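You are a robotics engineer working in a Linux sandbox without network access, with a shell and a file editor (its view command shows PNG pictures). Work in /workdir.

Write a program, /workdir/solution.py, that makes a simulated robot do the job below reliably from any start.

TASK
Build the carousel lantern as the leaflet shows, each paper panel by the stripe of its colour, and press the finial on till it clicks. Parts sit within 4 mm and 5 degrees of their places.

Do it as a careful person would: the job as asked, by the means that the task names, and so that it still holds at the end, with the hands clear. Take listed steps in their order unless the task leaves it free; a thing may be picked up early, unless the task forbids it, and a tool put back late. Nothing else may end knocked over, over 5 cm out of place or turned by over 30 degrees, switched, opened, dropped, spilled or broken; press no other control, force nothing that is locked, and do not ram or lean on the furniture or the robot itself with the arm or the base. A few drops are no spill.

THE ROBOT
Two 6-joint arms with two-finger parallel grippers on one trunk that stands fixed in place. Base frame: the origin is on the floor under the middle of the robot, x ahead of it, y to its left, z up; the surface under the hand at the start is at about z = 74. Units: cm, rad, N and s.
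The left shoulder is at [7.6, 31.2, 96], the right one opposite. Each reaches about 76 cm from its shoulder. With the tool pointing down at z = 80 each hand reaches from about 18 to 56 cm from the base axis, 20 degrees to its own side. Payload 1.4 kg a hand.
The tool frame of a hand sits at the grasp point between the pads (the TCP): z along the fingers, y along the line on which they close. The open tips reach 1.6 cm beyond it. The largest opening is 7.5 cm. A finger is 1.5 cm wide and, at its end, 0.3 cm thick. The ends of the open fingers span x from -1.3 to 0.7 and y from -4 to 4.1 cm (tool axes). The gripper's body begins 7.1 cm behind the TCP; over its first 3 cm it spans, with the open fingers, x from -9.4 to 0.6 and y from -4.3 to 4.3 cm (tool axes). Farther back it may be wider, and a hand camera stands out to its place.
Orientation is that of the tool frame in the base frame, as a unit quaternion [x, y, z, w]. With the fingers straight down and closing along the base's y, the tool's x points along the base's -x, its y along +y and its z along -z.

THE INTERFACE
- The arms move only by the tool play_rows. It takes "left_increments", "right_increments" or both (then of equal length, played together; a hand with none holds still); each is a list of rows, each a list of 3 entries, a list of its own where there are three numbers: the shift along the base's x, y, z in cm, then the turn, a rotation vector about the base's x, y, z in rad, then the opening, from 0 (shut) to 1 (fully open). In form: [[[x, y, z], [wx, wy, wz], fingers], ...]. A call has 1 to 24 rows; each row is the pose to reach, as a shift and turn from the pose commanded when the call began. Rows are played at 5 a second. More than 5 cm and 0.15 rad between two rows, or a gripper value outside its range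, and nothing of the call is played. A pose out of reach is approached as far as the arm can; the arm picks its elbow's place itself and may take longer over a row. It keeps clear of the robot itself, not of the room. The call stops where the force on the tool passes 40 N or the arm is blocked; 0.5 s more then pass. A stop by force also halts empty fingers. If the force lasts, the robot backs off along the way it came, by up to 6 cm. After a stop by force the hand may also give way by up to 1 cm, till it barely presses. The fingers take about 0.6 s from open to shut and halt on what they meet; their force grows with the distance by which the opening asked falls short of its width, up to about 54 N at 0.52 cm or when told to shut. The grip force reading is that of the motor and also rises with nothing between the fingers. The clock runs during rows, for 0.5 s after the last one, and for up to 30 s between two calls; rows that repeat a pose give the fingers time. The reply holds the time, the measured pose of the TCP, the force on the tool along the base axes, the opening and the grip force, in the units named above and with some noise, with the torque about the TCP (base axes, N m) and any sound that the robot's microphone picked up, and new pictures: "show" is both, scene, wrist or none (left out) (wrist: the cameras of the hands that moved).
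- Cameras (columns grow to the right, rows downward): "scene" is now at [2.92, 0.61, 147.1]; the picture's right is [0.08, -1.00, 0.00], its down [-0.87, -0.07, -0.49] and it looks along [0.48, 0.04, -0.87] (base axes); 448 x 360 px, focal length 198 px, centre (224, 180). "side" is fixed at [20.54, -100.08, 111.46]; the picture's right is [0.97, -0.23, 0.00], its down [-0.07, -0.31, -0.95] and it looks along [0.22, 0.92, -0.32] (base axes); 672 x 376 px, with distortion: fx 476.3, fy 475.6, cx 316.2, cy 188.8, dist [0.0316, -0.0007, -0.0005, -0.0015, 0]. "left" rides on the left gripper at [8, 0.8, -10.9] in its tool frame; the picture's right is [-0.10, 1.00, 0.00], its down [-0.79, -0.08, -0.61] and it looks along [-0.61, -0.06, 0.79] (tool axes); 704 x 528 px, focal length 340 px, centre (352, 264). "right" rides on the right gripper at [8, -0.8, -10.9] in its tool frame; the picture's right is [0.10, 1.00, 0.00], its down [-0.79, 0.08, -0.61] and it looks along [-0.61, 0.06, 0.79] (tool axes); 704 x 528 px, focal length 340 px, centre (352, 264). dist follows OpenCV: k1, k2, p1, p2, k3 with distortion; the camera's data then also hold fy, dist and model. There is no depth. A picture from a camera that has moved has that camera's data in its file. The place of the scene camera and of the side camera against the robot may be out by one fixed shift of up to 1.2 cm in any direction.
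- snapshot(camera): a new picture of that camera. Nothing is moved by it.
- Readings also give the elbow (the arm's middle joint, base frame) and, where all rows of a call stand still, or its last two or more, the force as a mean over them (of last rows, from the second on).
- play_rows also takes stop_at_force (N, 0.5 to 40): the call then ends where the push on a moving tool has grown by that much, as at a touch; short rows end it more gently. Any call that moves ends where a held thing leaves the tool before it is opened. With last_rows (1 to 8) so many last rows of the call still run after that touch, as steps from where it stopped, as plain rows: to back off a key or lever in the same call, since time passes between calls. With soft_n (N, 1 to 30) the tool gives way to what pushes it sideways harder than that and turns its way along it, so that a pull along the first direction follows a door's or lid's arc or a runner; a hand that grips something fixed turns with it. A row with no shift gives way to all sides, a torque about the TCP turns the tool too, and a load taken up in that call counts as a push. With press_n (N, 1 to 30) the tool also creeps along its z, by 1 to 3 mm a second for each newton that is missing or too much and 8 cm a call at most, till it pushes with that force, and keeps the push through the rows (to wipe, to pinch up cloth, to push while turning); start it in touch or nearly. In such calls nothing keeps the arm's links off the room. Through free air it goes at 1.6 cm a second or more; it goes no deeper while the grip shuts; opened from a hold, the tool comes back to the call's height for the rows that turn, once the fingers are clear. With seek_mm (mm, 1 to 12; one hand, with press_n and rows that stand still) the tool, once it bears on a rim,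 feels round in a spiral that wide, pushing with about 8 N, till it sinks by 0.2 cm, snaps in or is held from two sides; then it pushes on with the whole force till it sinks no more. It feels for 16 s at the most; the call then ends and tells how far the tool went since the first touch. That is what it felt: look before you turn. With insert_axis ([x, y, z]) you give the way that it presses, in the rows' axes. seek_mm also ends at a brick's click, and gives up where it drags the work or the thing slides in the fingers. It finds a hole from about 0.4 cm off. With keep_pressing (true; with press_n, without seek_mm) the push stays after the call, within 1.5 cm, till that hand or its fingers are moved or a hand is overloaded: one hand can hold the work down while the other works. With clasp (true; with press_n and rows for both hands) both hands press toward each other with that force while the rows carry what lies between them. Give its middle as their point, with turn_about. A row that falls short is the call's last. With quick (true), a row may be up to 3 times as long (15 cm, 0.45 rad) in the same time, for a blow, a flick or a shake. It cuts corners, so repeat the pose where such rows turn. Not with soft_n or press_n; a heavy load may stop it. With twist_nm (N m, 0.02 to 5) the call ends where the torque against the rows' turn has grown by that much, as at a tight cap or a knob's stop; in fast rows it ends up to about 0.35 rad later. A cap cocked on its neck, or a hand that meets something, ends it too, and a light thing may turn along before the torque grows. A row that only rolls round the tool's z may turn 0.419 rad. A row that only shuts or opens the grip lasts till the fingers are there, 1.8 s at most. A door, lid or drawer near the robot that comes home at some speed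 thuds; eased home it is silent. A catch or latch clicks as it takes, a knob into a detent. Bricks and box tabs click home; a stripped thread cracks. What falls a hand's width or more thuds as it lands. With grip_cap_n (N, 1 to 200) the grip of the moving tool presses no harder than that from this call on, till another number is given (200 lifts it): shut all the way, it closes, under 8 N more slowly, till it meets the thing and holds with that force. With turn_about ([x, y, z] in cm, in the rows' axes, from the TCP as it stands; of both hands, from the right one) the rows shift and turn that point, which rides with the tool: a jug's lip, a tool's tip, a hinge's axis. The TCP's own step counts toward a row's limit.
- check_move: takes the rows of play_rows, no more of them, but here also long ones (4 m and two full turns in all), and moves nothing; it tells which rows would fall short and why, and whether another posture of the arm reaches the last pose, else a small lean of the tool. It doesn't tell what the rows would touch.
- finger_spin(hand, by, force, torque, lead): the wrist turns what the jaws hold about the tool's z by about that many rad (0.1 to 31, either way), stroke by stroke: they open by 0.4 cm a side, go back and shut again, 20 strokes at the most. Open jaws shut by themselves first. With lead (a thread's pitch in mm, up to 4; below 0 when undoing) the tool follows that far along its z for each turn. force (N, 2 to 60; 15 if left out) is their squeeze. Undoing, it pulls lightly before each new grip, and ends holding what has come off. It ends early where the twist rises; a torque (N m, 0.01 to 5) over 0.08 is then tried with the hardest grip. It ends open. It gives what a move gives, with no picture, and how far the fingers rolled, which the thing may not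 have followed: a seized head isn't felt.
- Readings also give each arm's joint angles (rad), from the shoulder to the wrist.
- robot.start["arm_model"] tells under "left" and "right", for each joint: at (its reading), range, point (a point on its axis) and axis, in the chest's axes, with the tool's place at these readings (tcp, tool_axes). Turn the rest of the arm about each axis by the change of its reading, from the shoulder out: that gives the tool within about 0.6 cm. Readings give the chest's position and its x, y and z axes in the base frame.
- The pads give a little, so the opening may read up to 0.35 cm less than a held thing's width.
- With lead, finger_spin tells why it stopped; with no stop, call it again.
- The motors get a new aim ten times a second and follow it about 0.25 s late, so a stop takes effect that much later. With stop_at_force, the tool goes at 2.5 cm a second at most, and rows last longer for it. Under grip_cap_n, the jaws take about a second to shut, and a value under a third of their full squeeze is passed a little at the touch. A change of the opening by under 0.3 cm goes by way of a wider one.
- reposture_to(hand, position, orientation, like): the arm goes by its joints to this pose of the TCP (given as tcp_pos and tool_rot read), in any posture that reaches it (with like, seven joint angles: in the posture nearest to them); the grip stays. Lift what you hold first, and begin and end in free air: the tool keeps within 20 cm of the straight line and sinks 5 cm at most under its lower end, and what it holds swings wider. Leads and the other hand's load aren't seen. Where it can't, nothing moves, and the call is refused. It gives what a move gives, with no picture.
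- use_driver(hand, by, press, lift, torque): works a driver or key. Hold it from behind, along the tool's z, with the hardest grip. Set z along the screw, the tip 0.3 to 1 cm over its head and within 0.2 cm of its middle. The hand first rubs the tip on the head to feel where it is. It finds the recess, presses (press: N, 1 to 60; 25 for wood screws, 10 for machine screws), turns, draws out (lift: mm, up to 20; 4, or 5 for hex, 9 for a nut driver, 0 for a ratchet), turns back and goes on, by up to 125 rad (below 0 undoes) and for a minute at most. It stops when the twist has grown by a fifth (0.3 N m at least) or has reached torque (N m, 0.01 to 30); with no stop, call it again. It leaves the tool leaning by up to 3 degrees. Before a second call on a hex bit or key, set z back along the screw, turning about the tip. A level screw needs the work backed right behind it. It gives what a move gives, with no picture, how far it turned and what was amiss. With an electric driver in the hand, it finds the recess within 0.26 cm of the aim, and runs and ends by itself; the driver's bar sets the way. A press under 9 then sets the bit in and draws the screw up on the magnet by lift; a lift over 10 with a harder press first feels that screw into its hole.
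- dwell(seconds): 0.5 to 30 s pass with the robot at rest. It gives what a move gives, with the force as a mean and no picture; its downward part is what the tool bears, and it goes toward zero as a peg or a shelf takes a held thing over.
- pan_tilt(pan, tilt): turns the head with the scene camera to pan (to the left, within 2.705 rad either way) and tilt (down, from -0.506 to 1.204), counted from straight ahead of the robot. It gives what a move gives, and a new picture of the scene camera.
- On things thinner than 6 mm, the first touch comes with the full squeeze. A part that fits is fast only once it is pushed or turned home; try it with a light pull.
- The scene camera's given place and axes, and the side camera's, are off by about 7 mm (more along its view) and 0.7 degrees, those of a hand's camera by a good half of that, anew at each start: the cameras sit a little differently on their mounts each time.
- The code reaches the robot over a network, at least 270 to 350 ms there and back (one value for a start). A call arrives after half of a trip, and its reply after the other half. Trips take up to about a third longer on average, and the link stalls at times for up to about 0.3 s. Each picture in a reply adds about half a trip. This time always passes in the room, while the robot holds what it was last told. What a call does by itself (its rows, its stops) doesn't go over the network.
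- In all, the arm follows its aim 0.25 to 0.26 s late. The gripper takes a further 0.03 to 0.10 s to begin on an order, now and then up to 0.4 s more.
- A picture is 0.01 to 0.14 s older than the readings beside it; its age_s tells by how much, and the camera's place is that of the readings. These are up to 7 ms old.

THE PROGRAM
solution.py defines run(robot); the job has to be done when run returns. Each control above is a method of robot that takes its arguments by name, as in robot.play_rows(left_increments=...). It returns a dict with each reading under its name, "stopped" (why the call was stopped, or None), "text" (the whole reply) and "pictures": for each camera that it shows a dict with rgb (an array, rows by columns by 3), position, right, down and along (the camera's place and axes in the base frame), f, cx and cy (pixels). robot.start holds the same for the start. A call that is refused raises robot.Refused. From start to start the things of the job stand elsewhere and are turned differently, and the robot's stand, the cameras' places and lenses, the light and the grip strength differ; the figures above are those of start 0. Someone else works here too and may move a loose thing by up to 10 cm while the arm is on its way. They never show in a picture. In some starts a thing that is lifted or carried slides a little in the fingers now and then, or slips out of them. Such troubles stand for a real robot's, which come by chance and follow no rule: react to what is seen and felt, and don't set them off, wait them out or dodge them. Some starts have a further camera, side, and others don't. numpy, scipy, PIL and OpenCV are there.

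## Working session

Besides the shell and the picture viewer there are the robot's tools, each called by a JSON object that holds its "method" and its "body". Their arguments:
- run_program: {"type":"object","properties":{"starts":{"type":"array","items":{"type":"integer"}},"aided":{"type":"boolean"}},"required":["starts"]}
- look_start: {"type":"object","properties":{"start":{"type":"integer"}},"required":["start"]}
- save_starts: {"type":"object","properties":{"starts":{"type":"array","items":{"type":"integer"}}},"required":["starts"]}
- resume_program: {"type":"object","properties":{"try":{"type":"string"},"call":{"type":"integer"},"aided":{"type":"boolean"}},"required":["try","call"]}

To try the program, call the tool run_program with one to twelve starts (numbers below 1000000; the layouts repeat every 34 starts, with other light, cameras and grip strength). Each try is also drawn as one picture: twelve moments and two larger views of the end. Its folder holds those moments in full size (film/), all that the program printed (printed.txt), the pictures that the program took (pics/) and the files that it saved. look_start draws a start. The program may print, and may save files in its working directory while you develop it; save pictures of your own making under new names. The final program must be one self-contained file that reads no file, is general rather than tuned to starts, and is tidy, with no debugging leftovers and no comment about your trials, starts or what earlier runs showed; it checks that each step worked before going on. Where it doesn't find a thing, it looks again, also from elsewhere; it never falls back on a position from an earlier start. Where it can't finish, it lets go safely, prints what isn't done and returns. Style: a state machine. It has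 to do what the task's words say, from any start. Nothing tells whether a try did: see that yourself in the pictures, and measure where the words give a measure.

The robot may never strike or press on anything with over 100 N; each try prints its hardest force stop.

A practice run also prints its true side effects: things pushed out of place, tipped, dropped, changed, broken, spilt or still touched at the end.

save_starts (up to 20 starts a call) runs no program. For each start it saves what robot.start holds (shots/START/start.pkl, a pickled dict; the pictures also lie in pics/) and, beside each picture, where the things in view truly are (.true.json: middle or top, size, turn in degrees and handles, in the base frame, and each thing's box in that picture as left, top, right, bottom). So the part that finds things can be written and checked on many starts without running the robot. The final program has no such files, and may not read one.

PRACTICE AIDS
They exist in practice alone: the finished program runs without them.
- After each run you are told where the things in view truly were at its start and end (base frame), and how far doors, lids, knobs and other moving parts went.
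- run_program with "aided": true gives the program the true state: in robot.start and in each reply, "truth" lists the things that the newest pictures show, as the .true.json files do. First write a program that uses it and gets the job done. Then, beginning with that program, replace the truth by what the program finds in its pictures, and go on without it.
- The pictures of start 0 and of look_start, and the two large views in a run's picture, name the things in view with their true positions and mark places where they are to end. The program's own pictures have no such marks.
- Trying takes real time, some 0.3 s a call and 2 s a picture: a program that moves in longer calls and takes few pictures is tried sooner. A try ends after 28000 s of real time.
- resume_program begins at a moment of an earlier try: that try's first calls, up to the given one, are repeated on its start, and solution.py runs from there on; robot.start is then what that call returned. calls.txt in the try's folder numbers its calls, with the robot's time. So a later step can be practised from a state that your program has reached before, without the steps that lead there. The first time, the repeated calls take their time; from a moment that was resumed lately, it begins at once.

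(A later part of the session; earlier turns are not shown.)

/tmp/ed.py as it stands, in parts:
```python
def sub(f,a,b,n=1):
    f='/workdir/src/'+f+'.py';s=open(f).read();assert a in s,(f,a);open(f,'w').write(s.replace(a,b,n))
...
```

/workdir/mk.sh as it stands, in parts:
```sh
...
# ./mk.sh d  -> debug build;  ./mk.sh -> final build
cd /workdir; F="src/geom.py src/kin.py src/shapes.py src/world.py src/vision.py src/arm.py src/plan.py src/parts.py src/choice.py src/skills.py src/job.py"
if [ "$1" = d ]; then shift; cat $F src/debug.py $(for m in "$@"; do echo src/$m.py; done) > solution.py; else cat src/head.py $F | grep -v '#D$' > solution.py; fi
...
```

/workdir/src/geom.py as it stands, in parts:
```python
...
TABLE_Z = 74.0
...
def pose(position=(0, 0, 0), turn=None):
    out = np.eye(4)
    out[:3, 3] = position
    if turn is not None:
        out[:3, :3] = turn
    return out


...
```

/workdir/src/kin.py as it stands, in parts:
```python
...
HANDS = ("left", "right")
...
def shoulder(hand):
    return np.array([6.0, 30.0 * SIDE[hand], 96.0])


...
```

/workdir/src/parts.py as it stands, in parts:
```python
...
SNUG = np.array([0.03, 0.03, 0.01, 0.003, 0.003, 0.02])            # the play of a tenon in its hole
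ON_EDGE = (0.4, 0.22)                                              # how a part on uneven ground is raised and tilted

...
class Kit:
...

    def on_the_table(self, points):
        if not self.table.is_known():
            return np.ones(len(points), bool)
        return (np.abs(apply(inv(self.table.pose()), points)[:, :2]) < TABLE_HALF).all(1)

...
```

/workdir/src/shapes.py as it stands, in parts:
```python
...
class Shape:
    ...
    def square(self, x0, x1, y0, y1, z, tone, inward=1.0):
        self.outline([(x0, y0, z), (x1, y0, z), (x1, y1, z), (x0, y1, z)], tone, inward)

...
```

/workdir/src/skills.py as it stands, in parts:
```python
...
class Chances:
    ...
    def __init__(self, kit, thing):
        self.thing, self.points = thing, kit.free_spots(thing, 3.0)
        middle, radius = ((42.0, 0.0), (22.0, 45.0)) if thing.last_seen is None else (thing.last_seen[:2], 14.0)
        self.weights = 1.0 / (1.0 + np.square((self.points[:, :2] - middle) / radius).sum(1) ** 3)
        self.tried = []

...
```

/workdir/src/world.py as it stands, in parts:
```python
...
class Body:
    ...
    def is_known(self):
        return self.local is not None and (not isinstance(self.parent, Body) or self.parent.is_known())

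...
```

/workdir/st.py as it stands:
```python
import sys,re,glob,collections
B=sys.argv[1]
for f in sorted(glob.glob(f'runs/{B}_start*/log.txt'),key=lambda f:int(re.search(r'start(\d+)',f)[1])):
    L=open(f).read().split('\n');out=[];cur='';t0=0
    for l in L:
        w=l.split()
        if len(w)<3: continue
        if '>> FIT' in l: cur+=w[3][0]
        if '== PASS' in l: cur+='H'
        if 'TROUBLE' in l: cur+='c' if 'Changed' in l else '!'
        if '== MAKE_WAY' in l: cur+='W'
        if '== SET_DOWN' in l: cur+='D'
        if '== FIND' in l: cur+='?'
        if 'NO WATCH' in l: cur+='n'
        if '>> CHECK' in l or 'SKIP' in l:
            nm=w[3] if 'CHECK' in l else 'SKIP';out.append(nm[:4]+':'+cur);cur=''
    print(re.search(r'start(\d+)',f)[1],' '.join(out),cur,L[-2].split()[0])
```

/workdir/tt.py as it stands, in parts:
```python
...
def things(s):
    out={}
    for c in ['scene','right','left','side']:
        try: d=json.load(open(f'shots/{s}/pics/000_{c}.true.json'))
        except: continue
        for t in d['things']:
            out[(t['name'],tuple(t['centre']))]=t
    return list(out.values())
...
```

```bash
cd /workdir; cat src/vision.py; cat src/world.py
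```

```text
# ---------------------------------------------------------------- pictures

def tone_match(hsv, tone):
    """How well (0 to 1) colours fit tones, given as rows of TONE_TABLE."""
    off = np.abs((hsv[..., 0] - tone[..., 0] + 180.0) % 360.0 - 180.0)
    fit = np.minimum((tone[..., 1] - off) / 6.0,
                     np.minimum(hsv[..., 1] - tone[..., 2], hsv[..., 2] - tone[..., 4]) / 0.1)
    fit = np.minimum(fit, np.minimum(tone[..., 3] - hsv[..., 1], tone[..., 5] - hsv[..., 2]) / 0.1)
    return np.clip(fit + 0.5, 0.0, 1.0)


def open_ended(table):
    table = table.copy()
    table[:, [2, 4]] -= table[:, [2, 4]] <= 0.0
    table[:, [3, 5]] += table[:, [3, 5]] >= 1.0
    return table


TONE_LIMITS = open_ended(TONE_TABLE)
LEAST_OUTLINE, SEARCH_REACH = 45.0, 40.0      # pixels
SURPRISE = 25.0                               # the misfit beyond which a thing counts as moved
FAIR_FIT, GOOD_FIT, FINE_FIT = 0.4, 0.62, 0.72      # shares of an outline that lie on edges of the picture
NEAREST = 6.5                                 # nearer edges are not used


def sample(image, uv, border=0.0):
    uv = uv.astype(np.float32)
    return cv2.remap(image, uv[..., 0], uv[..., 1], cv2.INTER_LINEAR, borderValue=border)


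def camera_pose(data):
    axes = np.array([data["right"], data["down"], data["along"]], float).T
    return pose(data["position"], Rotation.from_matrix(axes).as_matrix())


class Picture:
    """A picture, and the finding and measuring of things in it."""

    def __init__(self, world, camera, data, grey_part):
        self.world, self.camera = world, camera
        self.focal, self.centre = data["f"], np.array([data["cx"] - 0.5, data["cy"] - 0.5])
        rgb = np.asarray(data["rgb"], np.float32) / 255.0
        self.size = np.array(rgb.shape[1::-1])
        grey = self.project(apply(inv(camera.pose()), grey_part))
        cast = np.median(sample(rgb, np.clip(grey, 1, self.size - 2)[None])[0], 0) + 0.02
        burnt = np.clip((rgb.min(2, keepdims=True) - 0.85) / 0.1, 0.0, 1.0)
        self.rgb = rgb * (burnt + (1 - burnt) * np.clip(cast[1] / cast, 0.87, 1.15) ** 0.8).astype(np.float32)
        self.hsv = cv2.cvtColor(self.rgb, cv2.COLOR_RGB2HSV)
        self.maps = {}

    def project(self, points):
        return points[..., :2] / np.maximum(points[..., 2:], 0.5) * self.focal + self.centre

    def inside(self, uv, border=4):
        return ((uv > border) & (uv < self.size - 1 - border)).all(-1)

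    def tone_map(self, tone, blur):
        key = (tone, round(blur, 1))
        if key not in self.maps:
            if (tone, 0) not in self.maps:
                self.maps[tone, 0] = tone_match(self.hsv, TONE_LIMITS[tone])
            self.maps[key] = cv2.GaussianBlur(self.maps[tone, 0], (0, 0), max(blur, 0.3))
        return self.maps[key]

    def hidden(self, points, body):
        """Which of these points the arms hide, or things other than this body and its riders."""
        eye = self.camera.pose()[:3, 3]
        others = Solids([(b.shape, b.pose()) for b in self.world.things() if not b.rides_on(body)])
        balls = np.vstack([arm.balls() for arm in self.world.arms])
        balls = balls[np.linalg.norm(balls[:, :3] - eye, axis=1) > balls[:, 3] + 2.5]
        return others.hide(points, eye, 0.04) | balls_hide(balls, points, eye, 0.15)

    def frames(self, points):
        seen = apply(inv(self.camera.pose()), points)
        return self.inside(self.project(seen), 10) & (seen[:, 2] > 6.0)

    def overlooks(self, points):
        """Which of these points are near enough, and seen steeply enough, to tell a small part there."""
        rays = self.camera.pose()[:3, 3] - points
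        length = np.linalg.norm(rays, axis=-1)
        return (length < 46.0) & (rays[..., 2] > 0.42 * length)

    # ---- the search by colour

    def colour_score(self, spots, poses, blur):
        """For many poses of a body in the camera's frame: how well its spots' colours fit (up to 1)."""
        score = np.zeros(len(poses))
        for k in range(0, len(poses), 10000):
            some = poses[k:k + 10000].astype(np.float32)
            uv = self.project(spots[:, :3].astype(np.float32) @ some[:, :3, :3].transpose(0, 2, 1) + some[:, None, :3, 3])
            for tone in np.unique(spots[:, 3]).astype(int):
                alike = spots[:, 3] == tone
                score[k:k + 10000] += sample(self.tone_map(tone, blur), uv[:, alike], 0.1) @ spots[alike, 4]
        return score / np.maximum(spots[:, 4], 0.0).sum()

    def likeliest(self, body, poses, step, is_possible, count=4):
        """The few possible poses, some steps apart, at which the colours fit best and the body would be in sight."""
        seen, spots = inv(self.camera.pose()) @ poses, spots_of(body)
        own = spots[spots[:, 4] > 0, :3]
        middles = seen[:, :3, :3] @ own.mean(0) + seen[:, :3, 3]
        framed = self.inside(self.project(middles)) & (middles[:, 2] > 6.0)
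        if not framed.any():
            return []
        poses, middles, found = poses[framed], middles[framed], []
        score = self.colour_score(spots, seen[framed], min(0.3 * step * self.focal / np.median(middles[:, 2]), 5.0))
        for _ in range(60):
            k = score.argmax()
            if len(found) == count or score[k] < 0.25:
                break
            is_fit = is_possible(poses[k]) and self.hidden(apply(poses[k], own), body).mean() < 0.7
            found += [(float(score[k]), poses[k])] * bool(is_fit)
            score[np.linalg.norm(middles - middles[k], axis=1) < 2.0 * is_fit + 1.1 * step] = 0.0
        return found

    def colour_fit(self, spots, seen, doubt):
        """The best fit by colour near a pose in the camera's frame, and its score."""
        root = np.linalg.cholesky(doubt)
        g = np.eye(3)[:2] @ seen[:3, :3] * self.focal / max(seen[2, 3], 5.0)
        rows = np.vstack([np.hstack([np.tile(v, (len(spots), 1)), np.cross(spots[:, :3], v)]) for v in g]) @ root
        spread = rows.T @ rows / len(rows)
        width = max(math.sqrt(np.trace(spread)) / 2, 1.0)
        tries = RANDOM.normal(size=(1500, 6)) * 1.3
        while True:
            twists = tries @ root.T
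            poses = np.tile(np.eye(4), (len(tries), 1, 1))
            poses[:, :3, :3] = Rotation.from_rotvec(twists[:, 3:]).as_matrix()
            poses[:, :3, 3] = twists[:, :3] + np.cross(twists[:, 3:], twists[:, :3]) / 2
            poses = seen @ poses
            score = self.colour_score(spots, poses, min(width / 2, 6.0) if width > 1.0 else 0.5)
            order = np.argsort(0.004 * np.square(tries).sum(1) - score)
            if width <= 1.0:
                return poses[order[0]], float(score[order[0]])
            width /= 1.4
            jitter = np.linalg.cholesky(np.linalg.inv(4 * np.eye(6) + 3 * spread / width ** 2))
            tries = np.repeat(tries[order[:25]], 24, 0) + RANDOM.normal(size=(600, 6)) @ jitter.T

    # ---- the measuring by edges

    def outline(self, body, seen):
        """The edge points of a body and its snug riders that are in sight when it has this pose in the camera's frame."""
        eye, family, edges = inv(seen)[:3, 3], body.family(), []
        for k, (member, T) in enumerate(family):
            if member is body or member.is_snug:
                own = member.shape.edges(apply(inv(T), eye))
                edges.append(np.hstack([apply(T, own[:, :3]), own[:, 3:6] @ T[:3, :3].T, own[:, 6:9] @ T[:3, :3].T,
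                                        own[:, 9:] + [0, 300 * k]]))
        edges = np.vstack(edges)
        edges = edges[~Solids([(member.shape, T) for member, T in family]).hide(edges[:, :3], eye, -0.015)]
        points, whole = apply(seen, edges[:, :3]), np.linalg.norm(edges[:, 3:6], axis=1).sum()
        edges = edges[self.inside(self.project(points)) & (np.linalg.norm(points, axis=1) > NEAREST) & (points[:, 2] > 3.0)]
        edges = edges[~self.hidden(apply(self.camera.pose() @ seen, edges[:, :3]), body)]
        return Outline(self, edges, seen, np.linalg.norm(edges[:, 3:6], axis=1).sum() / max(whole, 1e-6))

    def fit(self, body, prior, doubt):
        """The body's pose in the camera's frame by its edges, with the outline there; None if it is out of sight."""
        seen, search = prior, doubt
        outline = self.outline(body, seen)
        if outline.length() < LEAST_OUTLINE:
            return None
        if outline.spread(search) > SEARCH_REACH / 3:
            spots = spots_of(body)
            spots = spots[~self.hidden(apply(self.camera.pose() @ prior, spots[:, :3]), body)]
            if np.maximum(spots[:, 4], 0.0).sum() > 3.0:
                seen = self.colour_fit(spots, seen, doubt)[0]
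                search = np.linalg.inv(np.linalg.inv(doubt) + outline.stiffness() / 3.0 ** 2)
                outline = self.outline(body, seen)
        for _ in range(2):
            if outline.length() >= LEAST_OUTLINE and outline.spread(search) > 1.0:
                seen = seen @ screw(outline.best_shift(search, SEARCH_REACH))
                search = np.linalg.inv(np.linalg.inv(search) + outline.stiffness() / 1.0 ** 2)
                outline = self.outline(body, seen)
        if outline.length() < LEAST_OUTLINE:
            return None
        firmness = np.linalg.inv(doubt)
        for width in (1.6, 1.2, 0.9, 0.7):
            information, pull, _ = outline.match(width)
            seen = seen @ screw(np.linalg.solve(information + firmness, pull + firmness @ unscrew(inv(seen) @ prior)))
            outline = Outline(self, outline.edges, seen, outline.share)
        return seen, outline

    def locate(self, body):
        """Measures a body where it is thought to be, give or take its leeway, and updates the world with it.

        Gives True if it is there, False if it is not, and None where too little of it is in sight.
        """
        near, far = body.leeway()
        sighting = Sighting(self, body, near)
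        if sighting.seen is None:
            return None
        if sighting.is_telling and (sighting.found < GOOD_FIT or sighting.has_moved):
            wider = Sighting(self, body, near + far)
            better = 1.1 if wider.far < 4.5 else 2.0
            if wider.is_telling and wider.found > FINE_FIT and wider.matched > better * sighting.matched:
                sighting = wider
        self.last = (sighting.found, sighting.surprise, sighting.matched / max(sighting.found, 0.01), sighting.share, sighting.far)  #D
        if not sighting.is_telling and (sighting.has_moved or sighting.found < GOOD_FIT):
            return None
        if sighting.found < (GOOD_FIT if sighting.has_moved else FAIR_FIT):
            return False
        sighting.take_in(sighting.has_moved)
        return True


def spots_of(body):
    """The coloured spots of a body and its riders."""
    return np.vstack([np.hstack([apply(T, member.shape.spots[:, :3]), member.shape.spots[:, 3:]])
                      for member, T in body.family()])


class Sighting:
    """What a picture tells of a body that may have moved by so much (a covariance) since it was last seen."""

    def __init__(self, picture, body, leeway):
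        self.picture, self.body, self.leeway = picture, body, leeway
        self.seen, self.found, self.far, self.is_telling = None, 0.0, 0.0, False
        prior = inv(picture.camera.pose()) @ body.pose()
        doubt = body.world.doubt(picture.camera, body)
        fit = picture.fit(body, prior, doubt + leeway)
        if fit is not None:
            self.seen, outline = fit
            self.outline = outline
            self.information, self.pull, self.found = outline.match(0.7)
            told = self.information @ unscrew(inv(prior) @ self.seen) + self.pull
            step = np.linalg.solve(self.information + np.linalg.inv(doubt + leeway), told)
            surprise = told @ (step - np.linalg.solve(self.information + np.linalg.inv(doubt), told))
            self.has_moved, self.matched = surprise > SURPRISE, self.found * outline.length()
            self.far = math.sqrt(step @ np.linalg.solve(doubt + leeway, step))      # in standard deviations
            self.is_telling = outline.length() > LEAST_OUTLINE * (1.5 if outline.share > 0.3 else 11.0)
            self.surprise, self.share = surprise, outline.share  #D

    def colour(self):
        """How well the colours fit where the outline was found."""
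        spots = spots_of(self.body)
        points = apply(self.picture.camera.pose() @ self.seen, spots[:, :3])
        spots = spots[self.picture.frames(points) & ~self.picture.hidden(points, self.body)]
        return float(self.picture.colour_score(spots, self.seen[None], 0.5)[0]) if (spots[:, 4] > 0).any() else 0.0

    def take_in(self, has_moved):
        world, slots = self.body.world, self.body.slots
        if has_moved:
            world.covariance[slots, slots] += self.leeway
        world.measure(self.picture.camera, self.body, self.seen, self.information, self.pull)


class Outline:
    """Edge points as a picture shows them, and how they would move with the body."""

    def __init__(self, picture, edges, seen, share):
        self.picture, self.edges, self.share = picture, edges, share      # share: how much of the body is in sight
        R, points = seen[:3, :3], apply(seen, edges[:, :3])
        self.uv = picture.project(points)
        along = (picture.project(points + 0.01 * edges[:, 3:6] @ R.T) - self.uv) * 100.0
        self.step = np.linalg.norm(along, axis=1) + 1e-9
        self.along = along / self.step[:, None]
        self.normal = self.along[:, ::-1] * [-1.0, 1.0]
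        inward = picture.project(points + 0.01 * edges[:, 6:9] @ R.T) - self.uv
        self.normal *= np.where((inward * self.normal).sum(1) < 0.0, -1.0, 1.0)[:, None]
        tilt = -(self.normal * points[:, :2]).sum(1) / points[:, 2]
        g = np.column_stack([self.normal, tilt]) @ R * (picture.focal / points[:, 2:])
        self.rows = np.hstack([g, np.cross(edges[:, :3], g)])
        self.flaw = np.square(0.012 * picture.focal / points[:, 2])      # the shape's own error, in square pixels
        self.number = np.unique(edges[:, 10], return_inverse=True)[1]
        self.weight = np.minimum(self.step, 5.0) / np.maximum(self.crowd(), 1.0) ** 3

    def crowd(self):
        """More than 1 for points that lie too near to another edge to be told from it."""
        crowd = np.ones(len(self.uv))
        if len(self.uv):
            i, j = cKDTree(self.uv).query_pairs(5.0, output_type="ndarray").T
            close = ((self.number[i] != self.number[j]) & (np.abs((self.along[i] * self.along[j]).sum(1)) > 0.9)
                     & (np.abs(((self.uv[i] - self.uv[j]) * self.normal[i]).sum(1)) < 2.2))
            crowd[i[close]] = crowd[j[close]] = 2.0
        return crowd

    def length(self):
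        return float(self.weight.sum())

    def stands_out(self):
        """The share of the outline that has its tone on the inner side alone."""
        tones = TONE_LIMITS[self.edges[:, 9].astype(int)]
        inner, outer = (tone_match(sample(self.picture.hsv, np.rint(self.uv + by * self.normal)[None])[0], tones)
                        for by in (2.5, -3.0))
        return float(self.weight @ (inner * (1 - outer))) / self.length()

    def stiffness(self):
        return (self.rows.T * self.weight) @ self.rows / self.length()

    def spread(self, doubt):
        return math.sqrt(np.percentile(((self.rows @ doubt) * self.rows).sum(1), 90))

    def profiles(self, reach, step, some=slice(None)):
        """Across each edge point: offsets, the contrast there, and how much it looks like this edge."""
        pad = int(round(2.0 / step))
        count = int(math.ceil(reach / step))
        offsets = np.arange(-count - pad, count + pad + 1) * step
        uv = self.uv[some, None] + offsets[:, None] * self.normal[some, None]
        colours = sum(sample(self.picture.rgb, uv + shift * self.along[some, None]) for shift in (-1.2, 0, 1.2)) / 3
        rise = colours[:, pad + 1:len(offsets) - pad + 1] - colours[:, pad - 1:-pad - 1]
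        contrast = np.linalg.norm(rise, axis=2) / (2 * step) * self.picture.inside(uv[:, pad:-pad], 1)
        tone = tone_match(cv2.cvtColor(colours[:, 2 * pad:], cv2.COLOR_RGB2HSV),
                          TONE_LIMITS[self.edges[some, 9].astype(int), None])
        peak = contrast >= cv2.dilate(contrast, np.ones((1, 3), np.uint8))
        self.blind = (colours.min((1, 2)) > 0.85) | (colours.max((1, 2)) < 0.07)
        return offsets[pad:-pad], contrast, peak * contrast / (contrast + 0.03) * (0.3 + 0.7 * tone)

    def best_shift(self, doubt, reach):
        """The twist within this doubt that lays the outline best on the picture's edges."""
        some = np.unique(np.searchsorted(np.cumsum(self.weight), (np.arange(220) + 0.5) * self.length() / 220))
        root = np.linalg.cholesky(doubt)
        rows = self.rows[some] @ root
        width = min(self.spread(doubt), reach / 3)
        offsets, _, likeness = self.profiles(3.5 * width + 2.0, 1.0, some)
        likeness = np.square(likeness).astype(np.float32)
        spread = rows.T @ rows / len(rows)
        tries = np.vstack([np.zeros(6), RANDOM.normal(size=(2500, 6)) * 1.2])
        width = max(width / 2.5, 0.8)
        while True:
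            span = int(2 * width) + 1
            padded = np.pad(likeness, ((0, 0), (span, span)))
            table = np.max([padded[:, k:k + len(offsets)] * math.exp(-0.5 * ((k - span) / width) ** 2)
                            for k in range(2 * span + 1)], 0)
            at = np.clip(np.rint(tries @ rows.T - offsets[0]).astype(int), 0, len(offsets) - 1)
            score = table[np.arange(len(rows)), at].mean(1) - 0.004 * np.square(tries).sum(1)
            best = tries[np.argsort(-score)[:30]]
            if width <= 0.6:
                return root @ best[0]
            width /= 1.35
            jitter = np.linalg.cholesky(np.linalg.inv(4 * np.eye(6) + 2 * spread / width ** 2))
            tries = np.vstack([best, np.repeat(best, 25, 0) + RANDOM.normal(size=(750, 6)) @ jitter.T])

    def match(self, width):
        """What the nearest edges in the picture tell of the pose, and the share of points that have one."""
        offsets, contrast, likeness = self.profiles(2.5 * width + 0.5, 0.5)
        at = (likeness * np.exp(-0.5 * (offsets / (1.5 * width)) ** 2))[:, 1:-1].argmax(1) + 1
        k = np.arange(len(at))
        a, b, c = contrast[k, at - 1], contrast[k, at], contrast[k, at + 1]
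        self.miss = offsets[at] + np.clip(0.25 * (a - c) / np.minimum(a - 2 * b + c, -1e-6), -0.3, 0.3)
        self.sure = np.clip((likeness[k, at] - 0.1) / 0.3, 0.0, 1.0)
        weight = self.weight * self.sure / (1 + (self.miss / (0.6 * width)) ** 2) ** 2 / (4.0 * (0.35 ** 2 + self.flaw))
        rows = np.column_stack([self.rows, self.miss])
        shared = np.zeros((self.number.max() + 1, 7))
        np.add.at(shared, self.number, rows * weight[:, None])
        common = 0.25 ** 2 + np.bincount(self.number, self.flaw) / np.bincount(self.number)
        total = (rows.T * weight) @ rows - (shared.T / (np.bincount(self.number, weight) + 1 / common)) @ shared
        hits = self.sure * (np.abs(self.miss) < 0.9)
        found = float(self.weight @ hits / (self.weight @ (1 - 0.7 * self.blind * (1 - hits))))
        return total[:6, :6], total[:6, 6], found


# ---------------------------------------------------------------- the estimate of where everything is

STATE_SIZE = 200


class Body:
    """A thing with an uncertain pose, which rides with its parent."""

    def __init__(self, world, name, shape=None):
        self.world, self.name, self.shape = world, name, shape
        self.parent, self.local = None, None
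        self.is_snug = False      # it sits so firmly in its parent that the two are measured as one
        self.slots = world.reserve(self, 6)

    def pose(self):
        return self.local if self.parent is None else self.parent.pose() @ self.local

    def jacobian(self):
        J = np.zeros((6, STATE_SIZE)) if self.parent is None else self.parent.jacobian()
        J[:, self.slots] += adjoint(self.pose())
        return J

    def correct(self, step):
        if self.local is not None:
            self.local = self.local @ screw(step[self.slots])

    def is_known(self):
        return self.local is not None and (not isinstance(self.parent, Body) or self.parent.is_known())

    def rides_on(self, node):
        return self is node or self.parent is node or (isinstance(self.parent, Body) and self.parent.rides_on(node))

    def family(self):
        """The body and all that rides on it, each with its pose in the body's frame."""
        riders = [n for n in self.world.nodes if isinstance(n, Body) and n.parent is self and n.local is not None]
        return [(self, HERE)] + [(b, rider.local @ T) for rider in riders for b, T in rider.family()]

    def spread(self, sigma, about=None):
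        """The covariance, in the body's axes, of shifts and turns along the axes of a pose, or its own."""
        A = np.eye(6) if about is None else adjoint(inv(self.pose()) @ about)
        return (A * np.square(sigma)) @ A.T


class World:
    """One Kalman filter over the errors of both arms, their cameras and all things."""

    def __init__(self):
        self.covariance = np.zeros((STATE_SIZE, STATE_SIZE))
        self.nodes, self.arms, self.used = [], [], 0

    def reserve(self, node, size):
        self.nodes.append(node)
        self.used += size
        return slice(self.used - size, self.used)

    def things(self):
        return [n for n in self.nodes if isinstance(n, Body) and n.shape is not None and n.is_known()]

    def put(self, body, local, sigma, parent=None, about=None):
        body.parent, body.local, body.is_snug = parent, local, False
        self.covariance[body.slots, :] = 0.0
        self.covariance[:, body.slots] = 0.0
        self.loosen(body, sigma, about)

    def loosen(self, body, sigma, about=None):
        self.covariance[body.slots, body.slots] += body.spread(sigma, about)

    def attach(self, body, parent):
        """From now on the body rides with this parent; where it is stays as known."""
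        F = np.eye(STATE_SIZE)
        F[body.slots] = self.sensitivity(parent, body)
        body.local = body.pose() if parent is None else inv(parent.pose()) @ body.pose()
        body.parent, body.is_snug = parent, False
        self.covariance = F @ self.covariance @ F.T

    @staticmethod
    def sensitivity(seen_from, body):
        J = body.jacobian() if seen_from is None else body.jacobian() - seen_from.jacobian()
        return adjoint(inv(body.pose())) @ J

    def doubt(self, seen_from, body):
        """The covariance of a body's pose against another node, in the body's axes."""
        H = self.sensitivity(seen_from, body)
        return H @ self.covariance @ H.T + np.diag([1e-6] * 3 + [1e-9] * 3)

    def measure(self, seen_from, body, seen, information, pull):
        """Takes in that the body was seen near the pose `seen`, with this information about it."""
        total = np.zeros(STATE_SIZE)
        for _ in range(3):
            H = self.sensitivity(seen_from, body)
            here = body.pose() if seen_from is None else inv(seen_from.pose()) @ body.pose()
            PH = self.covariance @ H.T
            gain = PH @ np.linalg.inv(np.eye(6) + information @ H @ PH)
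            step = gain @ (pull + information @ (unscrew(inv(here) @ seen) + H @ total)) - total
            for node in self.nodes:
                node.correct(step)
            total += step
        self.covariance -= gain @ information @ PH.T
        self.covariance = (self.covariance + self.covariance.T) / 2


class Solids:
    """The boxes and drums of some bodies, ready for tests of distance and of sight."""

    def __init__(self, placed):
        rows = [np.zeros((0, 16))]
        for shape, T in placed:
            back = inv(T)
            turn = np.tile(back[:3, :3].ravel(), (len(shape.solids), 1))
            rows.append(np.hstack([turn, back[:3, 3] - shape.solids[:, :3], shape.solids[:, 3:]]))
        rows = np.vstack(rows)
        self.turn, self.offset = rows[:, :9].reshape(-1, 3, 3), rows[:, 9:12, None]
        self.half, self.is_round = rows[:, 12:15, None], rows[:, 15] > 0

    def gap(self, balls):
        """The least room between these solids and some balls (x, y, z, radius)."""
        if len(self.half) == 0 or len(balls) == 0:
            return 99.0
        p = np.abs(self.turn @ balls[:, :3].T + self.offset)
        p[self.is_round, 0] = np.hypot(p[self.is_round, 0], p[self.is_round, 1])
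        p[self.is_round, 1] = 0.0
        p -= self.half
        outside = np.sqrt(np.square(np.maximum(p, 0.0)).sum(1))
        return float((outside + np.minimum(p.max(1), 0.0) - balls[:, 3]).min())

    def hide(self, points, eye, grow):
        p = self.turn @ points.T + self.offset
        d = self.turn @ (eye - points).T + 1e-9
        half = np.maximum(self.half + grow, 1e-3)
        near, far = (-half * np.sign(d) - p) / d, (half * np.sign(d) - p) / d
        p, d = p[self.is_round, :2], d[self.is_round, :2]
        a, b = (d * d).sum(1), (p * d).sum(1)
        root = b * b - a * ((p * p).sum(1) - half[self.is_round, 0] ** 2)
        root = np.sign(root) * np.sqrt(np.abs(root))
        near[self.is_round, 0], far[self.is_round, 0] = (-b - root) / a, (root - b) / a
        near, far = near.max(1), far.min(1)
        return ((near < far) & (far > 0.0) & (near < 1.0)).any(0)


def balls_hide(balls, points, eye, grow):
    rays = points - eye
    length = np.linalg.norm(rays, axis=1)
    centres = balls[:, :3] - eye
    along = np.clip(centres @ (rays / length[:, None]).T, 0.0, None)
    reach = np.minimum(along, length)
    apart = np.square(centres).sum(1)[:, None] - 2 * along * reach + reach * reach
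    return (apart < np.square(balls[:, 3:] + grow)).any(0)
```

```bash
cd /workdir; python st.py 014; cat src/debug.py; cat off.py; ls runs | tail -30
```

```text
0  ?pspsps!D!D!D!! 367
1 tea:p tea:nps spin:s caro:ps post:Hccccsccs post:nsl post:s post:s gree:p red:!pr SKIP:D?W!?W!?W!?W!?W!?W! SKIP:W!W!W!W!W!W!W! top:p fini:p  1106
2 tea:ps tea:ps spin:ss caro:p post:Hs post:s post:s post:s gree:p red:Hprp blue:pr yell:p top:ps fini:ps  1160
3 tea:p tea:p spin:s caro:p post:s post:s post:s post:s gree:pr red:p blue:p yell:pr top:ps SKIP:ps!p!p!p!p!ps!ps!  1252
4 tea:?ps tea:ps spin:s caro:ps post:slsls post:s post:s post:s gree:pr red:Hpr blue:pr yell:pr!pr top:p fini:ps  1388
5 tea:ps tea:ccps spin:sss caro:ps post:Hsls post:slslsl post:s post:s gree:HHHp red:p blue:p yell:HHp top:cps fini:ps  1477
7 tea:ps tea:pspsps spin:s caro:p post:D?Hs post:cs post:s post:s red:p blue:prps gree:p SKIP:Wpcprpspr!prpspr!cprpspccprpccprpspr!prpspccpc top:cp fini:p  2246
10 tea:?D?ps tea:psps spin:s caro:ps post:!Hslslsl!slslsl!slsl post:!s post:s post:s post:s gree:HHHHHpr red:pr blue:p yell:Wp top:p fini:p  2036
12 tea:?p tea:ps spin:s caro:ps post:Hsl post:s post:s post:s gree:pr red:pr blue:pr yell:pcpcp!cprps top:p fini:p  1282
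14 SKIP:?!?!?! SKIP:?!?!?! spin:ss caro:ps post:HHslslsl!slslsl!slsls post:s post:s post:s gree:p red:HHpr blue:prps!pr yell:p top:p fini:psps  2373
18 tea:?p tea:p spin:s caro:p post:Hslslsl!s post:s post:s post:sls gree:pr red:p blue:p SKIP:!WD?prpccpcD??W!?W!?W! top:p SKIP:?!?!?! !!!!!! 1999
23 tea:?p tea:ps spin:s caro:p post:Hslsl post:s post:s post:s gree:p red:pr blue:p SKIP:D?W!?W!?W!?W!?W!?W! top:ps SKIP:?!?!?! !!!!!!! 1618

import traceback as _tb, pickle as _pk, os as _os, time as _time, zlib as _zl
_LOG=open('log.txt','a')
_T=[0.0];_N=[0]
def log(*a):
    with np.printoptions(precision=1,suppress=True,linewidth=200):
        print('%4.0f'%_T[0],*[('%.2f'%x if isinstance(x,float) else x) for x in a],file=_LOG,flush=True)
def show(T):
    return 'mm[%.1f %.1f %.1f] deg[%.1f %.1f %.1f]'%(*10*T[:3,3],*np.degrees(rotvec(T[:3,:3])))
def dump_state(rig):
    w=rig.world
    return dict(P=w.covariance.copy(),arms=[dict(errors=a.errors.copy(),read=a.read,play=a.play,opening=a.opening,aim=a.aim,trail=a.trail.copy(),lean=a.lean,grip=a.grip,held=a.held and a.held.name) for a in rig.arms],
        bodies=[(n.name,None if n.parent is None else getattr(n.parent,'name',None) or n.parent.hand,n.local,n.slots.start) for n in w.nodes if isinstance(n,Body)])
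def instrument(robot):
    class Spy:
        Refused=getattr(robot,'Refused',Exception);start=robot.start;rig=None;calls=0;truth=None
        def __getattr__(s,name):
            def f(**k):
                s.calls+=1;r=getattr(robot,name)(**k)
                if 't' in r: _T[0]=r['t']
                if name=='snapshot': s.data=r['pictures'][k['camera']];s.cam=k['camera'];s.truth=r.get('truth')
                else:
                    ex=[l for l in r['text'].split('\n') if l and not l.startswith(('left_','right_','chest','head','t:','right joints','left joints','right joints allow','left joints allow'))]
                    if ex or r.get('stopped'): log('NOTE call',s.calls,name,ex,r.get('stopped'))
                return r
            return f
    spy=Spy();init=Picture.__init__;loc=Picture.locate
    def pinit(self,world,*a):
        init(self,world,*a);_N[0]+=1;self.n=_N[0]
        open('p%03d.pkl'%self.n,'wb').write(_zl.compress(_pk.dumps(dict(cam=spy.cam,data={k:v for k,v in spy.data.items() if k!='rgb'},state=dump_state(world.arms[0].rig),rgb=spy.data['rgb'] if spy.cam=='scene' else None,call=spy.calls,truth=spy.truth)),1))
        log('  PIC',self.n,spy.cam,'call',spy.calls)
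    def ploc(self,body,*a,**k):
        M=inv(self.camera.pose())@body.pose();f=loc(self,body,*a,**k)
        if f is not None: log('    see' if f else '    MISS',body.name,'%.2f chi %.0f len %.0f sh %.2f far %.1f'%self.last,show(inv(M)@inv(self.camera.pose())@body.pose()) if f else '')
        return f
    Picture.__init__=pinit;Picture.locate=ploc
    return spy
# offline helpers: load the modules, rebuild a logged state, overlay drawing
import pickle,json,glob,sys,time,os,zlib
os.chdir('/workdir')
MODS="geom kin shapes world vision arm plan parts".split()+[m for m in "choice skills job truth".split() if os.path.exists(f"/workdir/src/{m}.py")]
for _m in MODS: exec(compile(open(f'/workdir/src/{_m}.py').read(),f'/workdir/src/{_m}.py','exec'))
exec(open('/workdir/src/debug.py').read().replace("open('log.txt','a')","sys.stdout"))
exec(open('/workdir/viz.py').read())
np.set_printoptions(precision=3,suppress=True,linewidth=170)
class Stub:
    def __init__(s,start): s.start=start
    def snapshot(s,camera): return {'pictures':{camera:s.pic},'text':''}
START0=pickle.load(open('/workdir/shots/0/start.pkl','rb'))
def rundir(run): return run if '/' in run else glob.glob('/workdir/runs/*%s_start%s'%tuple(run.split('_')))[0]
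def picfile(run,n,cam):
    ns=[int(l.split()[2]) for l in open(run+'/log.txt') if ' PIC ' in l and l.split()[3]==cam]
    fs=sorted(glob.glob(f'{run}/pics/*_{cam}.png'),key=lambda f:int(f.split('/')[-1].split('_')[0]))[1+(cam=='scene'):]
    return fs[ns.index(n)]
def reload(run,n):
    run=rundir(run);d=pickle.loads(zlib.decompress(open(f'{run}/p{n:03d}.pkl','rb').read()));st=d['state']
    rig=Rig(Stub(START0));w=rig.world;kit=Kit(rig)
    B={b.name:b for b in w.nodes if isinstance(b,Body)};B.update({a.hand:a for a in rig.arms})
    for name,par,loc,slot in st['bodies']:
        assert B[name].slots.start==slot;B[name].parent=B.get(par);B[name].local=loc
    for a,s in zip(rig.arms,st['arms']):
        for k,v in s.items(): setattr(a,k,v)
        a.held=B.get(s['held']);a.refresh()
    rig.robot.pic=dict(d['data'],rgb=d['rgb'] if d.get('rgb') is not None else cv2.imread(picfile(run,n,d['cam']))[:,:,::-1])
    pic=rig.look_from_above() if d['cam']=='scene' else rig.look(B[d['cam']])
    w.covariance=np.zeros((STATE_SIZE,STATE_SIZE));k=len(st['P']);w.covariance[:k,:k]=st['P'];pic.truth=d['truth'];pic.kit=kit;return pic,B
def fixflags(pic,B):
    kit=pic.kit
    for b in B.values():
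        if isinstance(b,Part):
            b.is_stowed=b.is_snug=False
            if b.parent is kit.rack and isinstance(b,(Post,Spindle,Bar,Panel)) or b.parent is kit.base:
                b.is_stowed=True;b.is_snug=isinstance(b,(Post,Spindle,Bar));b.is_placed=b.parent is kit.base
def shot(run,n,names,sc=.85,crop=None,loc=False):
    pic,B=reload(run,n);fixflags(pic,B)
    bs=[B[k] for k in names]
    if loc: [pic.locate(b) for b in bs]
    return overlay(pic,bs,sc,crop,f'{run} {n}')
010_start3
011_start0
011_start12
011_start2
012_start0
012_start11
012_start12
012_start16
012_start20
012_start23
012_start25
012_start32
012_start33
012_start36
012_start7
012_start9
013_start16
013_start3
014_start0
014_start1
014_start10
014_start12
014_start14
014_start18
014_start2
014_start23
014_start3
014_start4
014_start5
014_start7
```

```bash
cd /workdir; cat tt.py; cat src/truth.py; export OMP_NUM_THREADS=1; python - <<'E'
import tt,numpy as np
for s in range(34):
    T=tt.things(s)
    print(s,' | '.join('%s %s'%(k[:11],np.round(v['at'][:2]).astype(int).tolist() if 'at' in v else v) for k,v in T.items() if any(w in k for w in ('tea','light','finial','base','rack','tray'))) if isinstance(T,dict) else type(T))
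E
```

```text
import json,glob,pickle
def things(s):
    out={}
    for c in ['scene','right','left','side']:
        try: d=json.load(open(f'shots/{s}/pics/000_{c}.true.json'))
        except: continue
        for t in d['things']:
            out[(t['name'],tuple(t['centre']))]=t
    return list(out.values())
if __name__=='__main__':
  for s in range(34):
    T=things(s)
    st=pickle.load(open(f'shots/{s}/start.pkl','rb'))
    def f(n): return ' '.join('(%.0f,%.0f,%.1f y%.0f t%d)'%(*t['centre'],t['yaw'],t['tilt']) for t in T if t['name']==n)
    print(s,'base',f('lantern base'),'board',f('bamboo board'),'tea',f('tea light'),'car',f('carp carousel'),'top',f('top frame'),'fin',f('lotus finial'), len(T))
  print(set(t['name'] for s in range(34) for t in things(s)))

def kit_from_truth(rig,things):
    kit=Kit(rig);w=rig.world;g=lambda n:[t for t in things if t['name']==n];flat=[.1,.1,.005,1e-4,1e-4,.01]
    P=lambda t,z,dy=90:pose([*t['centre'][:2],z],rot_z((t['yaw']+dy)*DEGREE))
    w.put(kit.base,P(g('lantern base')[0],BASE_TOP),flat)
    ps=sorted(g('grooved post'),key=lambda t:t['centre'][0]);sp=g('bamboo spindle')[0];R=P(dict(sp,yaw=ps[0]['yaw']),BOARD_TOP)@pose([-8.7,11.5,0]);w.put(kit.rack,R,flat)
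    tx,ty=round((R[0,3]-1.5)/5)*5+21,round((R[1,3]+.5)/5)*5-32
    w.put(kit.table,pose([tx,ty,74]),[.3,.3,0,0,0,.003]);w.put(kit.leaflet,pose([tx+1,ty+2,74],rot_y(.5)),[1,1,0,0,0,.03])
    for b,t in zip(kit.lights,g('tea light')):
        T=P(t,t['centre'][2]-.9)
        if t['tilt']>8:
            u=inv(R)[:3,:3]@(T[:3,3]-R[:3,3]);u=np.sign(u)*(abs(u/[12.5,16.5,99])==abs(u/[12.5,16.5,99]).max());T=pose(t['centre'],rot(np.cross(UP,R[:3,:3]@u)*t['tilt']*DEGREE))@pose([0,0,-.9])
        w.put(b,T,[.2,.2,.1,.003+t['tilt']*.012,.003+t['tilt']*.012,.001])
        if t['centre'][2]>75.65: w.attach(b,kit.rack)
    for t in g('carp carousel'): w.put(kit.carousel,P(t,t['centre'][2]+.67),[.2,.2,.3,.06,.06,.001])
    for t in g('top frame'): w.put(kit.frame,P(t,t['centre'][2]-.9),[.2,.2,.2,.04,.04,.02])
    for t in g('lotus finial'): w.put(kit.finial,P(t,t['centre'][2]-2) if t['tilt']<45 else pose(t['centre'],rot_z(t['yaw']*DEGREE)@rot_y(1.57))@pose([0,0,-2]),[.2,.2,.1,.005,.005,.001])
    tr=[t for t in g('bamboo board') if t['centre'][1]<0];w.put(kit.tray,P(tr[0],BOARD_TOP) if tr else pose([tx-19.5,ty-31,BOARD_TOP]),[.5,.5,.01,1e-4,1e-4,.03])
    return kit
0 <class 'list'>
1 <class 'list'>
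2 <class 'list'>
3 <class 'list'>
4 <class 'list'>
5 <class 'list'>
6 <class 'list'>
7 <class 'list'>
8 <class 'list'>
9 <class 'list'>
10 <class 'list'>
11 <class 'list'>
12 <class 'list'>
13 <class 'list'>
14 <class 'list'>
15 <class 'list'>
16 <class 'list'>
17 <class 'list'>
18 <class 'list'>
19 <class 'list'>
20 <class 'list'>
21 <class 'list'>
22 <class 'list'>
23 <class 'list'>
24 <class 'list'>
25 <class 'list'>
26 <class 'list'>
27 <class 'list'>
28 <class 'list'>
29 <class 'list'>
30 <class 'list'>
31 <class 'list'>
32 <class 'list'>
33 <class 'list'>
```

```bash
cd /workdir; python tt.py | cut -c1-260
```

```text
0 base (43,-11,75.4 y-94 t0) board (42,20,75.6 y-90 t0) tea (55,20,75.3 y-96 t17) (24,23,74.9 y148 t0) car (41,-30,77.6 y-97 t0) top (49,-48,76.6 y105 t0) fin (28,-21,76.0 y179 t0) 16
1 base (45,-6,75.4 y-109 t0) board (46,24,75.6 y-90 t0) tea (44,15,75.7 y-159 t0) (29,-10,74.9 y-17 t0) car (51,-28,79.9 y-85 t0) top (47,-49,76.6 y116 t0) fin (41,-31,76.8 y-107 t0) 16
2 base (42,-3,75.4 y87 t0) board (39,-34,77.3 y-87 t0) tea (32,16,75.7 y-178 t0) (25,42,74.9 y26 t0) car (43,-24,79.9 y-87 t0) top (43,-44,76.6 y24 t0) fin (31,-20,76.8 y-103 t0) 16
3 base (32,-2,75.4 y-97 t0) board (42,30,75.6 y-90 t0) tea (26,21,74.9 y74 t0) (54,8,74.9 y-52 t0) car (46,-24,79.9 y-94 t0) top (49,-40,76.6 y82 t0) fin (29,-28,76.8 y-28 t0) 16
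4 base (46,-0,75.4 y84 t0) board (46,-35,77.3 y-84 t0) tea (43,18,75.7 y139 t0) (30,24,74.9 y36 t0) car (49,-24,79.9 y-84 t0) top (45,-49,76.3 y-154 t5) fin (34,-28,76.8 y170 t0) 16
5 base (49,-3,75.4 y-97 t0) board (46,30,75.6 y-90 t0) tea (30,48,74.9 y85 t0) (31,20,74.9 y162 t0) car (53,-24,79.9 y-93 t0) top (55,-47,76.5 y-32 t5) fin (31,-22,76.0 y147 t0) 16
6 base (42,-4,75.4 y90 t0) board (46,24,75.6 y-90 t0) tea (32,22,74.9 y-57 t0) (72,18,74.9 y37 t0) car (54,-23,77.2 y-157 t7) top (47,-50,76.6 y-23 t5) fin (35,-26,76.8 y-35 t0) 16
7 base (46,-18,75.4 y-93 t0) board (46,14,75.6 y-90 t0) tea (29,17,74.9 y35 t0) (36,36,74.9 y-140 t0) car (43,-38,77.6 y7 t0) top (49,-59,76.6 y-31 t0) fin (30,-37,76.0 y-77 t0) 16
8 base (52,-10,75.4 y-88 t0) board (52,20,75.6 y-90 t0) tea (44,43,74.9 y114 t0) (34,-3,74.9 y118 t0) car (50,-34,77.6 y-29 t0) top (53,-55,76.6 y27 t5) fin (38,-18,76.0 y-40 t0) 16
9 base (36,-8,75.4 y164 t0) board (42,24,75.6 y-90 t0) tea (25,34,74.9 y56 t0) (29,28,75.7 y-178 t0) car (46,-29,79.9 y-94 t0) top (34,-50,76.6 y-123 t5) fin (31,-23,76.8 y-32 t0) 16
10 base (48,-10,75.4 y-88 t0) board (46,20,75.6 y-90 t0) tea (30,-15,74.9 y60 t0) (38,41,74.9 y47 t0) car (48,-33,79.9 y-91 t0) top (44,-54,76.6 y149 t0) fin (33,-22,76.0 y-114 t0) 16
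11 base (43,-10,75.4 y-99 t0) board (40,-42,77.3 y-95 t0) tea (28,16,75.4 y176 t21) (57,20,74.9 y-56 t0) car (52,-34,77.6 y-95 t5) top (36,-53,76.6 y49 t5) fin (31,-34,76.8 y-18 t0) 16
12 base (40,-2,75.4 y93 t0) board (46,30,75.6 y-90 t0) tea (30,20,74.9 y89 t0) (31,31,74.9 y-29 t0) car (52,-23,79.9 y-86 t0) top (52,-42,76.6 y42 t0) fin (37,-27,76.8 y-175 t0) 16
13 base (45,-3,75.4 y-103 t0) board (52,30,75.6 y-90 t0) tea (47,19,75.7 y81 t0) (66,4,74.9 y177 t0) car (56,-24,79.9 y-88 t0) top (51,-48,76.4 y29 t5) fin (47,-27,76.8 y-159 t0) 16
14 base (50,-2,75.4 y97 t0) board (47,30,75.6 y-94 t0) tea (61,36,75.6 y166 t27) (34,6,74.9 y-109 t0) car (49,-22,79.9 y-88 t0) top (52,-47,76.4 y28 t5) fin (35,-20,76.8 y-130 t0) 16
15 base (50,-6,75.4 y-89 t0) board (47,-39,77.3 y-91 t0) tea (32,-10,74.9 y-6 t0) (31,13,74.9 y-48 t0) car (56,-27,77.8 y-102 t6) top (46,-48,76.6 y174 t0) fin (39,-20,76.0 y-96 t0) 16
16 base (34,3,75.4 y88 t0) board (42,-28,77.3 y-90 t0) tea (26,18,74.9 y-171 t0) (25,30,74.9 y151 t0) car (51,-9,77.2 y-2 t6) top (37,-36,76.6 y98 t0) fin (33,-21,76.8 y-32 t0) 16
17 base (40,-12,75.4 y-166 t0) board (46,-42,77.3 y-89 t0) tea (56,-15,74.9 y-69 t0) (30,13,74.9 y-37 t0) car (50,-32,79.9 y-89 t0) top (38,-49,76.6 y-24 t0) fin (36,-31,76.8 y-111 t0) 16
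18 base (49,-8,75.4 y-99 t0) board (45,-39,77.3 y-90 t0) tea (30,8,74.9 y-93 t0) (33,-15,74.9 y-178 t0) car (44,-28,77.6 y-28 t0) top (45,-50,76.6 y1 t0) fin (28,-26,75.4 y90 t90) 16
19 base (41,-14,75.4 y177 t0) board (46,20,75.6 y-78 t0) tea (33,17,75.4 y-146 t18) (64,15,74.9 y138 t0) car (50,-35,79.9 y-95 t0) top (49,-58,76.4 y7 t5) fin (35,-35,76.8 y-153 t0) 16
20 base (44,-14,75.4 y-94 t0) board (42,-44,77.3 y-90 t0) tea (25,-18,74.9 y158 t0) (25,26,74.9 y104 t0) car (46,-33,79.9 y-90 t0) top (39,-54,76.6 y47 t0) fin (25,-30,76.0 y112 t0) 16
21 base (33,-2,75.4 y-70 t0) board (36,30,75.6 y-90 t0) tea (20,31,74.9 y-17 t0) (60,42,74.9 y102 t0) car (43,-23,79.9 y-90 t0) top (37,-49,76.2 y-157 t5) fin (21,-20,76.0 y112 t0) 16
22 base (49,-5,75.4 y-85 t0) board (44,-36,77.3 y-86 t0) tea (30,19,74.9 y161 t0) (74,38,74.9 y-114 t0) car (53,-24,77.8 y-14 t2) top (51,-50,76.3 y-97 t5) fin (44,-22,76.8 y-79 t0) 16
23 base (42,-0,75.4 y-81 t0) board (42,30,75.6 y-90 t0) tea (24,-12,74.9 y-176 t0) (26,21,74.9 y-111 t0) car (44,-23,79.9 y-85 t0) top (41,-46,76.5 y-118 t5) fin (30,-13,75.4 y-9 t90) 16
24 base (53,-17,75.4 y-106 t0) board (52,14,75.6 y-90 t0) tea (70,20,74.9 y-95 t0) (46,37,74.9 y123 t0) car (47,-42,77.6 y-168 t0) top (46,-62,76.5 y-144 t5) fin (38,-39,76.8 y-111 t0) 16
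25 base (44,-8,75.4 y-84 t0) board (42,24,75.6 y-90 t0) tea (22,26,74.9 y-25 t0) (24,12,74.9 y-39 t0) car (44,-28,79.9 y-94 t0) top (37,-50,76.5 y52 t5) fin (34,-24,76.8 y-50 t0) 16
26 base (48,-4,75.4 y-92 t0) board (50,-34,77.3 y-90 t0) tea (36,13,74.9 y-127 t0) (71,28,74.9 y-5 t0) car (54,-23,79.9 y-90 t0) top (53,-47,76.5 y-40 t5) fin (43,-30,76.8 y-21 t0) 16
27 base (33,-10,75.4 y-178 t0) board (42,20,75.6 y-90 t0) tea (32,40,74.9 y127 t0) (60,16,74.9 y176 t0) car (41,-32,77.8 y147 t3) top (49,-55,76.6 y174 t5) fin (26,-25,76.0 y-1 t0) 16
28 base (45,-12,75.4 y92 t0) board (46,20,75.6 y-93 t0) tea (33,27,75.6 y6 t27) (30,-20,74.9 y-39 t0) car (47,-32,79.9 y-80 t0) top (39,-52,76.6 y-163 t0) fin (32,-31,76.8 y-108 t0) 16
29 base (47,-16,75.4 y-96 t0) board (46,14,75.6 y-90 t0) tea (62,15,74.9 y-132 t0) (39,2,75.7 y-150 t0) car (51,-38,79.9 y-86 t0) top (50,-58,76.6 y2 t0) fin (31,-23,76.0 y-7 t0) 16
30 base (55,-3,75.4 y-100 t0) board (48,-34,77.3 y-96 t0) tea (36,-3,74.9 y-36 t0) (36,18,74.9 y-57 t0) car (53,-24,79.9 y-96 t0) top (44,-40,76.6 y77 t0) fin (44,-19,76.8 y-55 t0) 16
31 base (49,-7,75.4 y88 t0) board (47,-38,77.3 y-91 t0) tea (33,-2,74.9 y6 t0) (30,30,74.9 y-171 t0) car (52,-28,79.9 y-91 t0) top (53,-51,76.5 y-92 t5) fin (31,-18,76.0 y-120 t0) 16
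32 base (42,-10,75.4 y-88 t0) board (42,20,75.6 y-90 t0) tea (37,9,75.7 y-102 t0) (25,28,74.9 y55 t0) car (43,-31,77.6 y136 t0) top (39,-51,76.6 y145 t0) fin (26,-21,76.0 y80 t0) 16
33 base (44,-6,75.4 y-81 t0) board (46,24,75.6 y-90 t0) tea (66,24,74.9 y-58 t0) (28,16,74.9 y146 t0) car (46,-26,77.8 y-40 t2) top (42,-45,76.6 y81 t0) fin (30,-31,76.0 y-146 t0) 16
{'top frame', 'grooved post', 'bamboo board', 'red paper panel', 'green paper panel', 'bamboo spindle', 'carp carousel', 'lotus finial', 'blue paper panel', 'lantern base', 'yellow paper panel', 'tea light'}
```

```bash
cd /workdir; export OMP_NUM_THREADS=1 OPENBLAS_NUM_THREADS=1; python - <<'E'
exec(open('/workdir/ed.py').read())
sub('src/skills.py','''        middle, radius = ((42.0, 0.0), (22.0, 45.0)) if thing.last_seen is None else (thing.last_seen[:2], 14.0)
        self.weights = 1.0 / (1.0 + np.square((self.points[:, :2] - middle) / radius).sum(1) ** 3)
''','''        middle, radius = (kit.usual_place(thing), 30.0) if thing.last_seen is None else (thing.last_seen, 14.0)
        reach = cdist(self.points, [shoulder(hand) for hand in HANDS]).min(1)
        self.weights = 1.0 / (1.0 + (cdist(self.points, [middle])[:, 0] / radius) ** 6 + (reach / 72.0) ** 30)
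''')
sub('src/parts.py','''    def on_the_table(self, points):''','''    def usual_place(self, thing):
        """Where a thing that has not been seen yet is looked for first."""
        board = self.rack if thing in self.lights else self.tray
        is_near_board = isinstance(thing, Part) and board.is_known()
        return (board.pose()[:3, 3] + WORKPLACE) / 2 if is_near_board else WORKPLACE

    def on_the_table(self, points):''')
sub('src/parts.py','''ON_EDGE = (0.4, 0.22)  ''','''WORKPLACE = np.array([44.0, 0.0, TABLE_Z])                         # the middle of what the hands reach
ON_EDGE = (0.4, 0.22)  ''')
E
cat ed.py; (python t35.py 14 22 24 6 13 &  python t35.py 21 26 33 29 19 27; wait) 2>&1 | grep -v '^ '
```

```text
def sub(f,a,b,n=1):
    f='/workdir/src/'+f+'.py';s=open(f).read();assert a in s,(f,a);open(f,'w').write(s.replace(a,b,n))
def cut(f,a,b,new):
    f='/workdir/src/'+f+'.py';s=open(f).read();i=s.index(a);j=s.index(b,i+1) if b else len(s);open(f,'w').write(s[:i]+new+s[j:])
14 ['[60. 37.] False first 0 all 13 15s', '[34.  6.] True first 1 all 2 2s']
21 ['[20. 31.] True first 10 all 11 15s', '[60. 42.] True first 9 all 10 11s']
26 ['[36. 13.] True first 1 all 2 2s', '[71. 28.] True first 1 all 2 4s']
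33 ['[66. 24.] True first 1 all 3 4s', '[28. 16.] True first 1 all 2 2s']
22 ['[30. 19.] True first 1 all 2 2s', '[74. 38.] False first 1 all 18 26s']
29 ['[62. 15.] True first 1 all 2 23s', '[39.  2.] True first 1 all 2 5s']
24 ['[70. 20.] False first 0 all 13 23s', '[46. 37.] True first 1 all 3 8s']
19 ['[33. 17.] True first 1 all 2 3s', '[64. 15.] True first 1 all 2 18s']
6 ['[32. 22.] True first 1 all 2 2s', '[72. 18.] True first 12 all 13 16s']
27 ['[32. 40.] True first 1 all 2 10s', '[60. 16.] True first 1 all 2 9s']
13 ['[47. 19.] True first 1 all 3 2s', '[66.  4.] True first 13 all 14 12s']Traceback (most recent call last):
  File "<stdin>", line 2, in <module>
  File "<string>", line 2, in sub
FileNotFoundError: [Errno 2] No such file or directory: '/workdir/src/src/skills.py.py'
```

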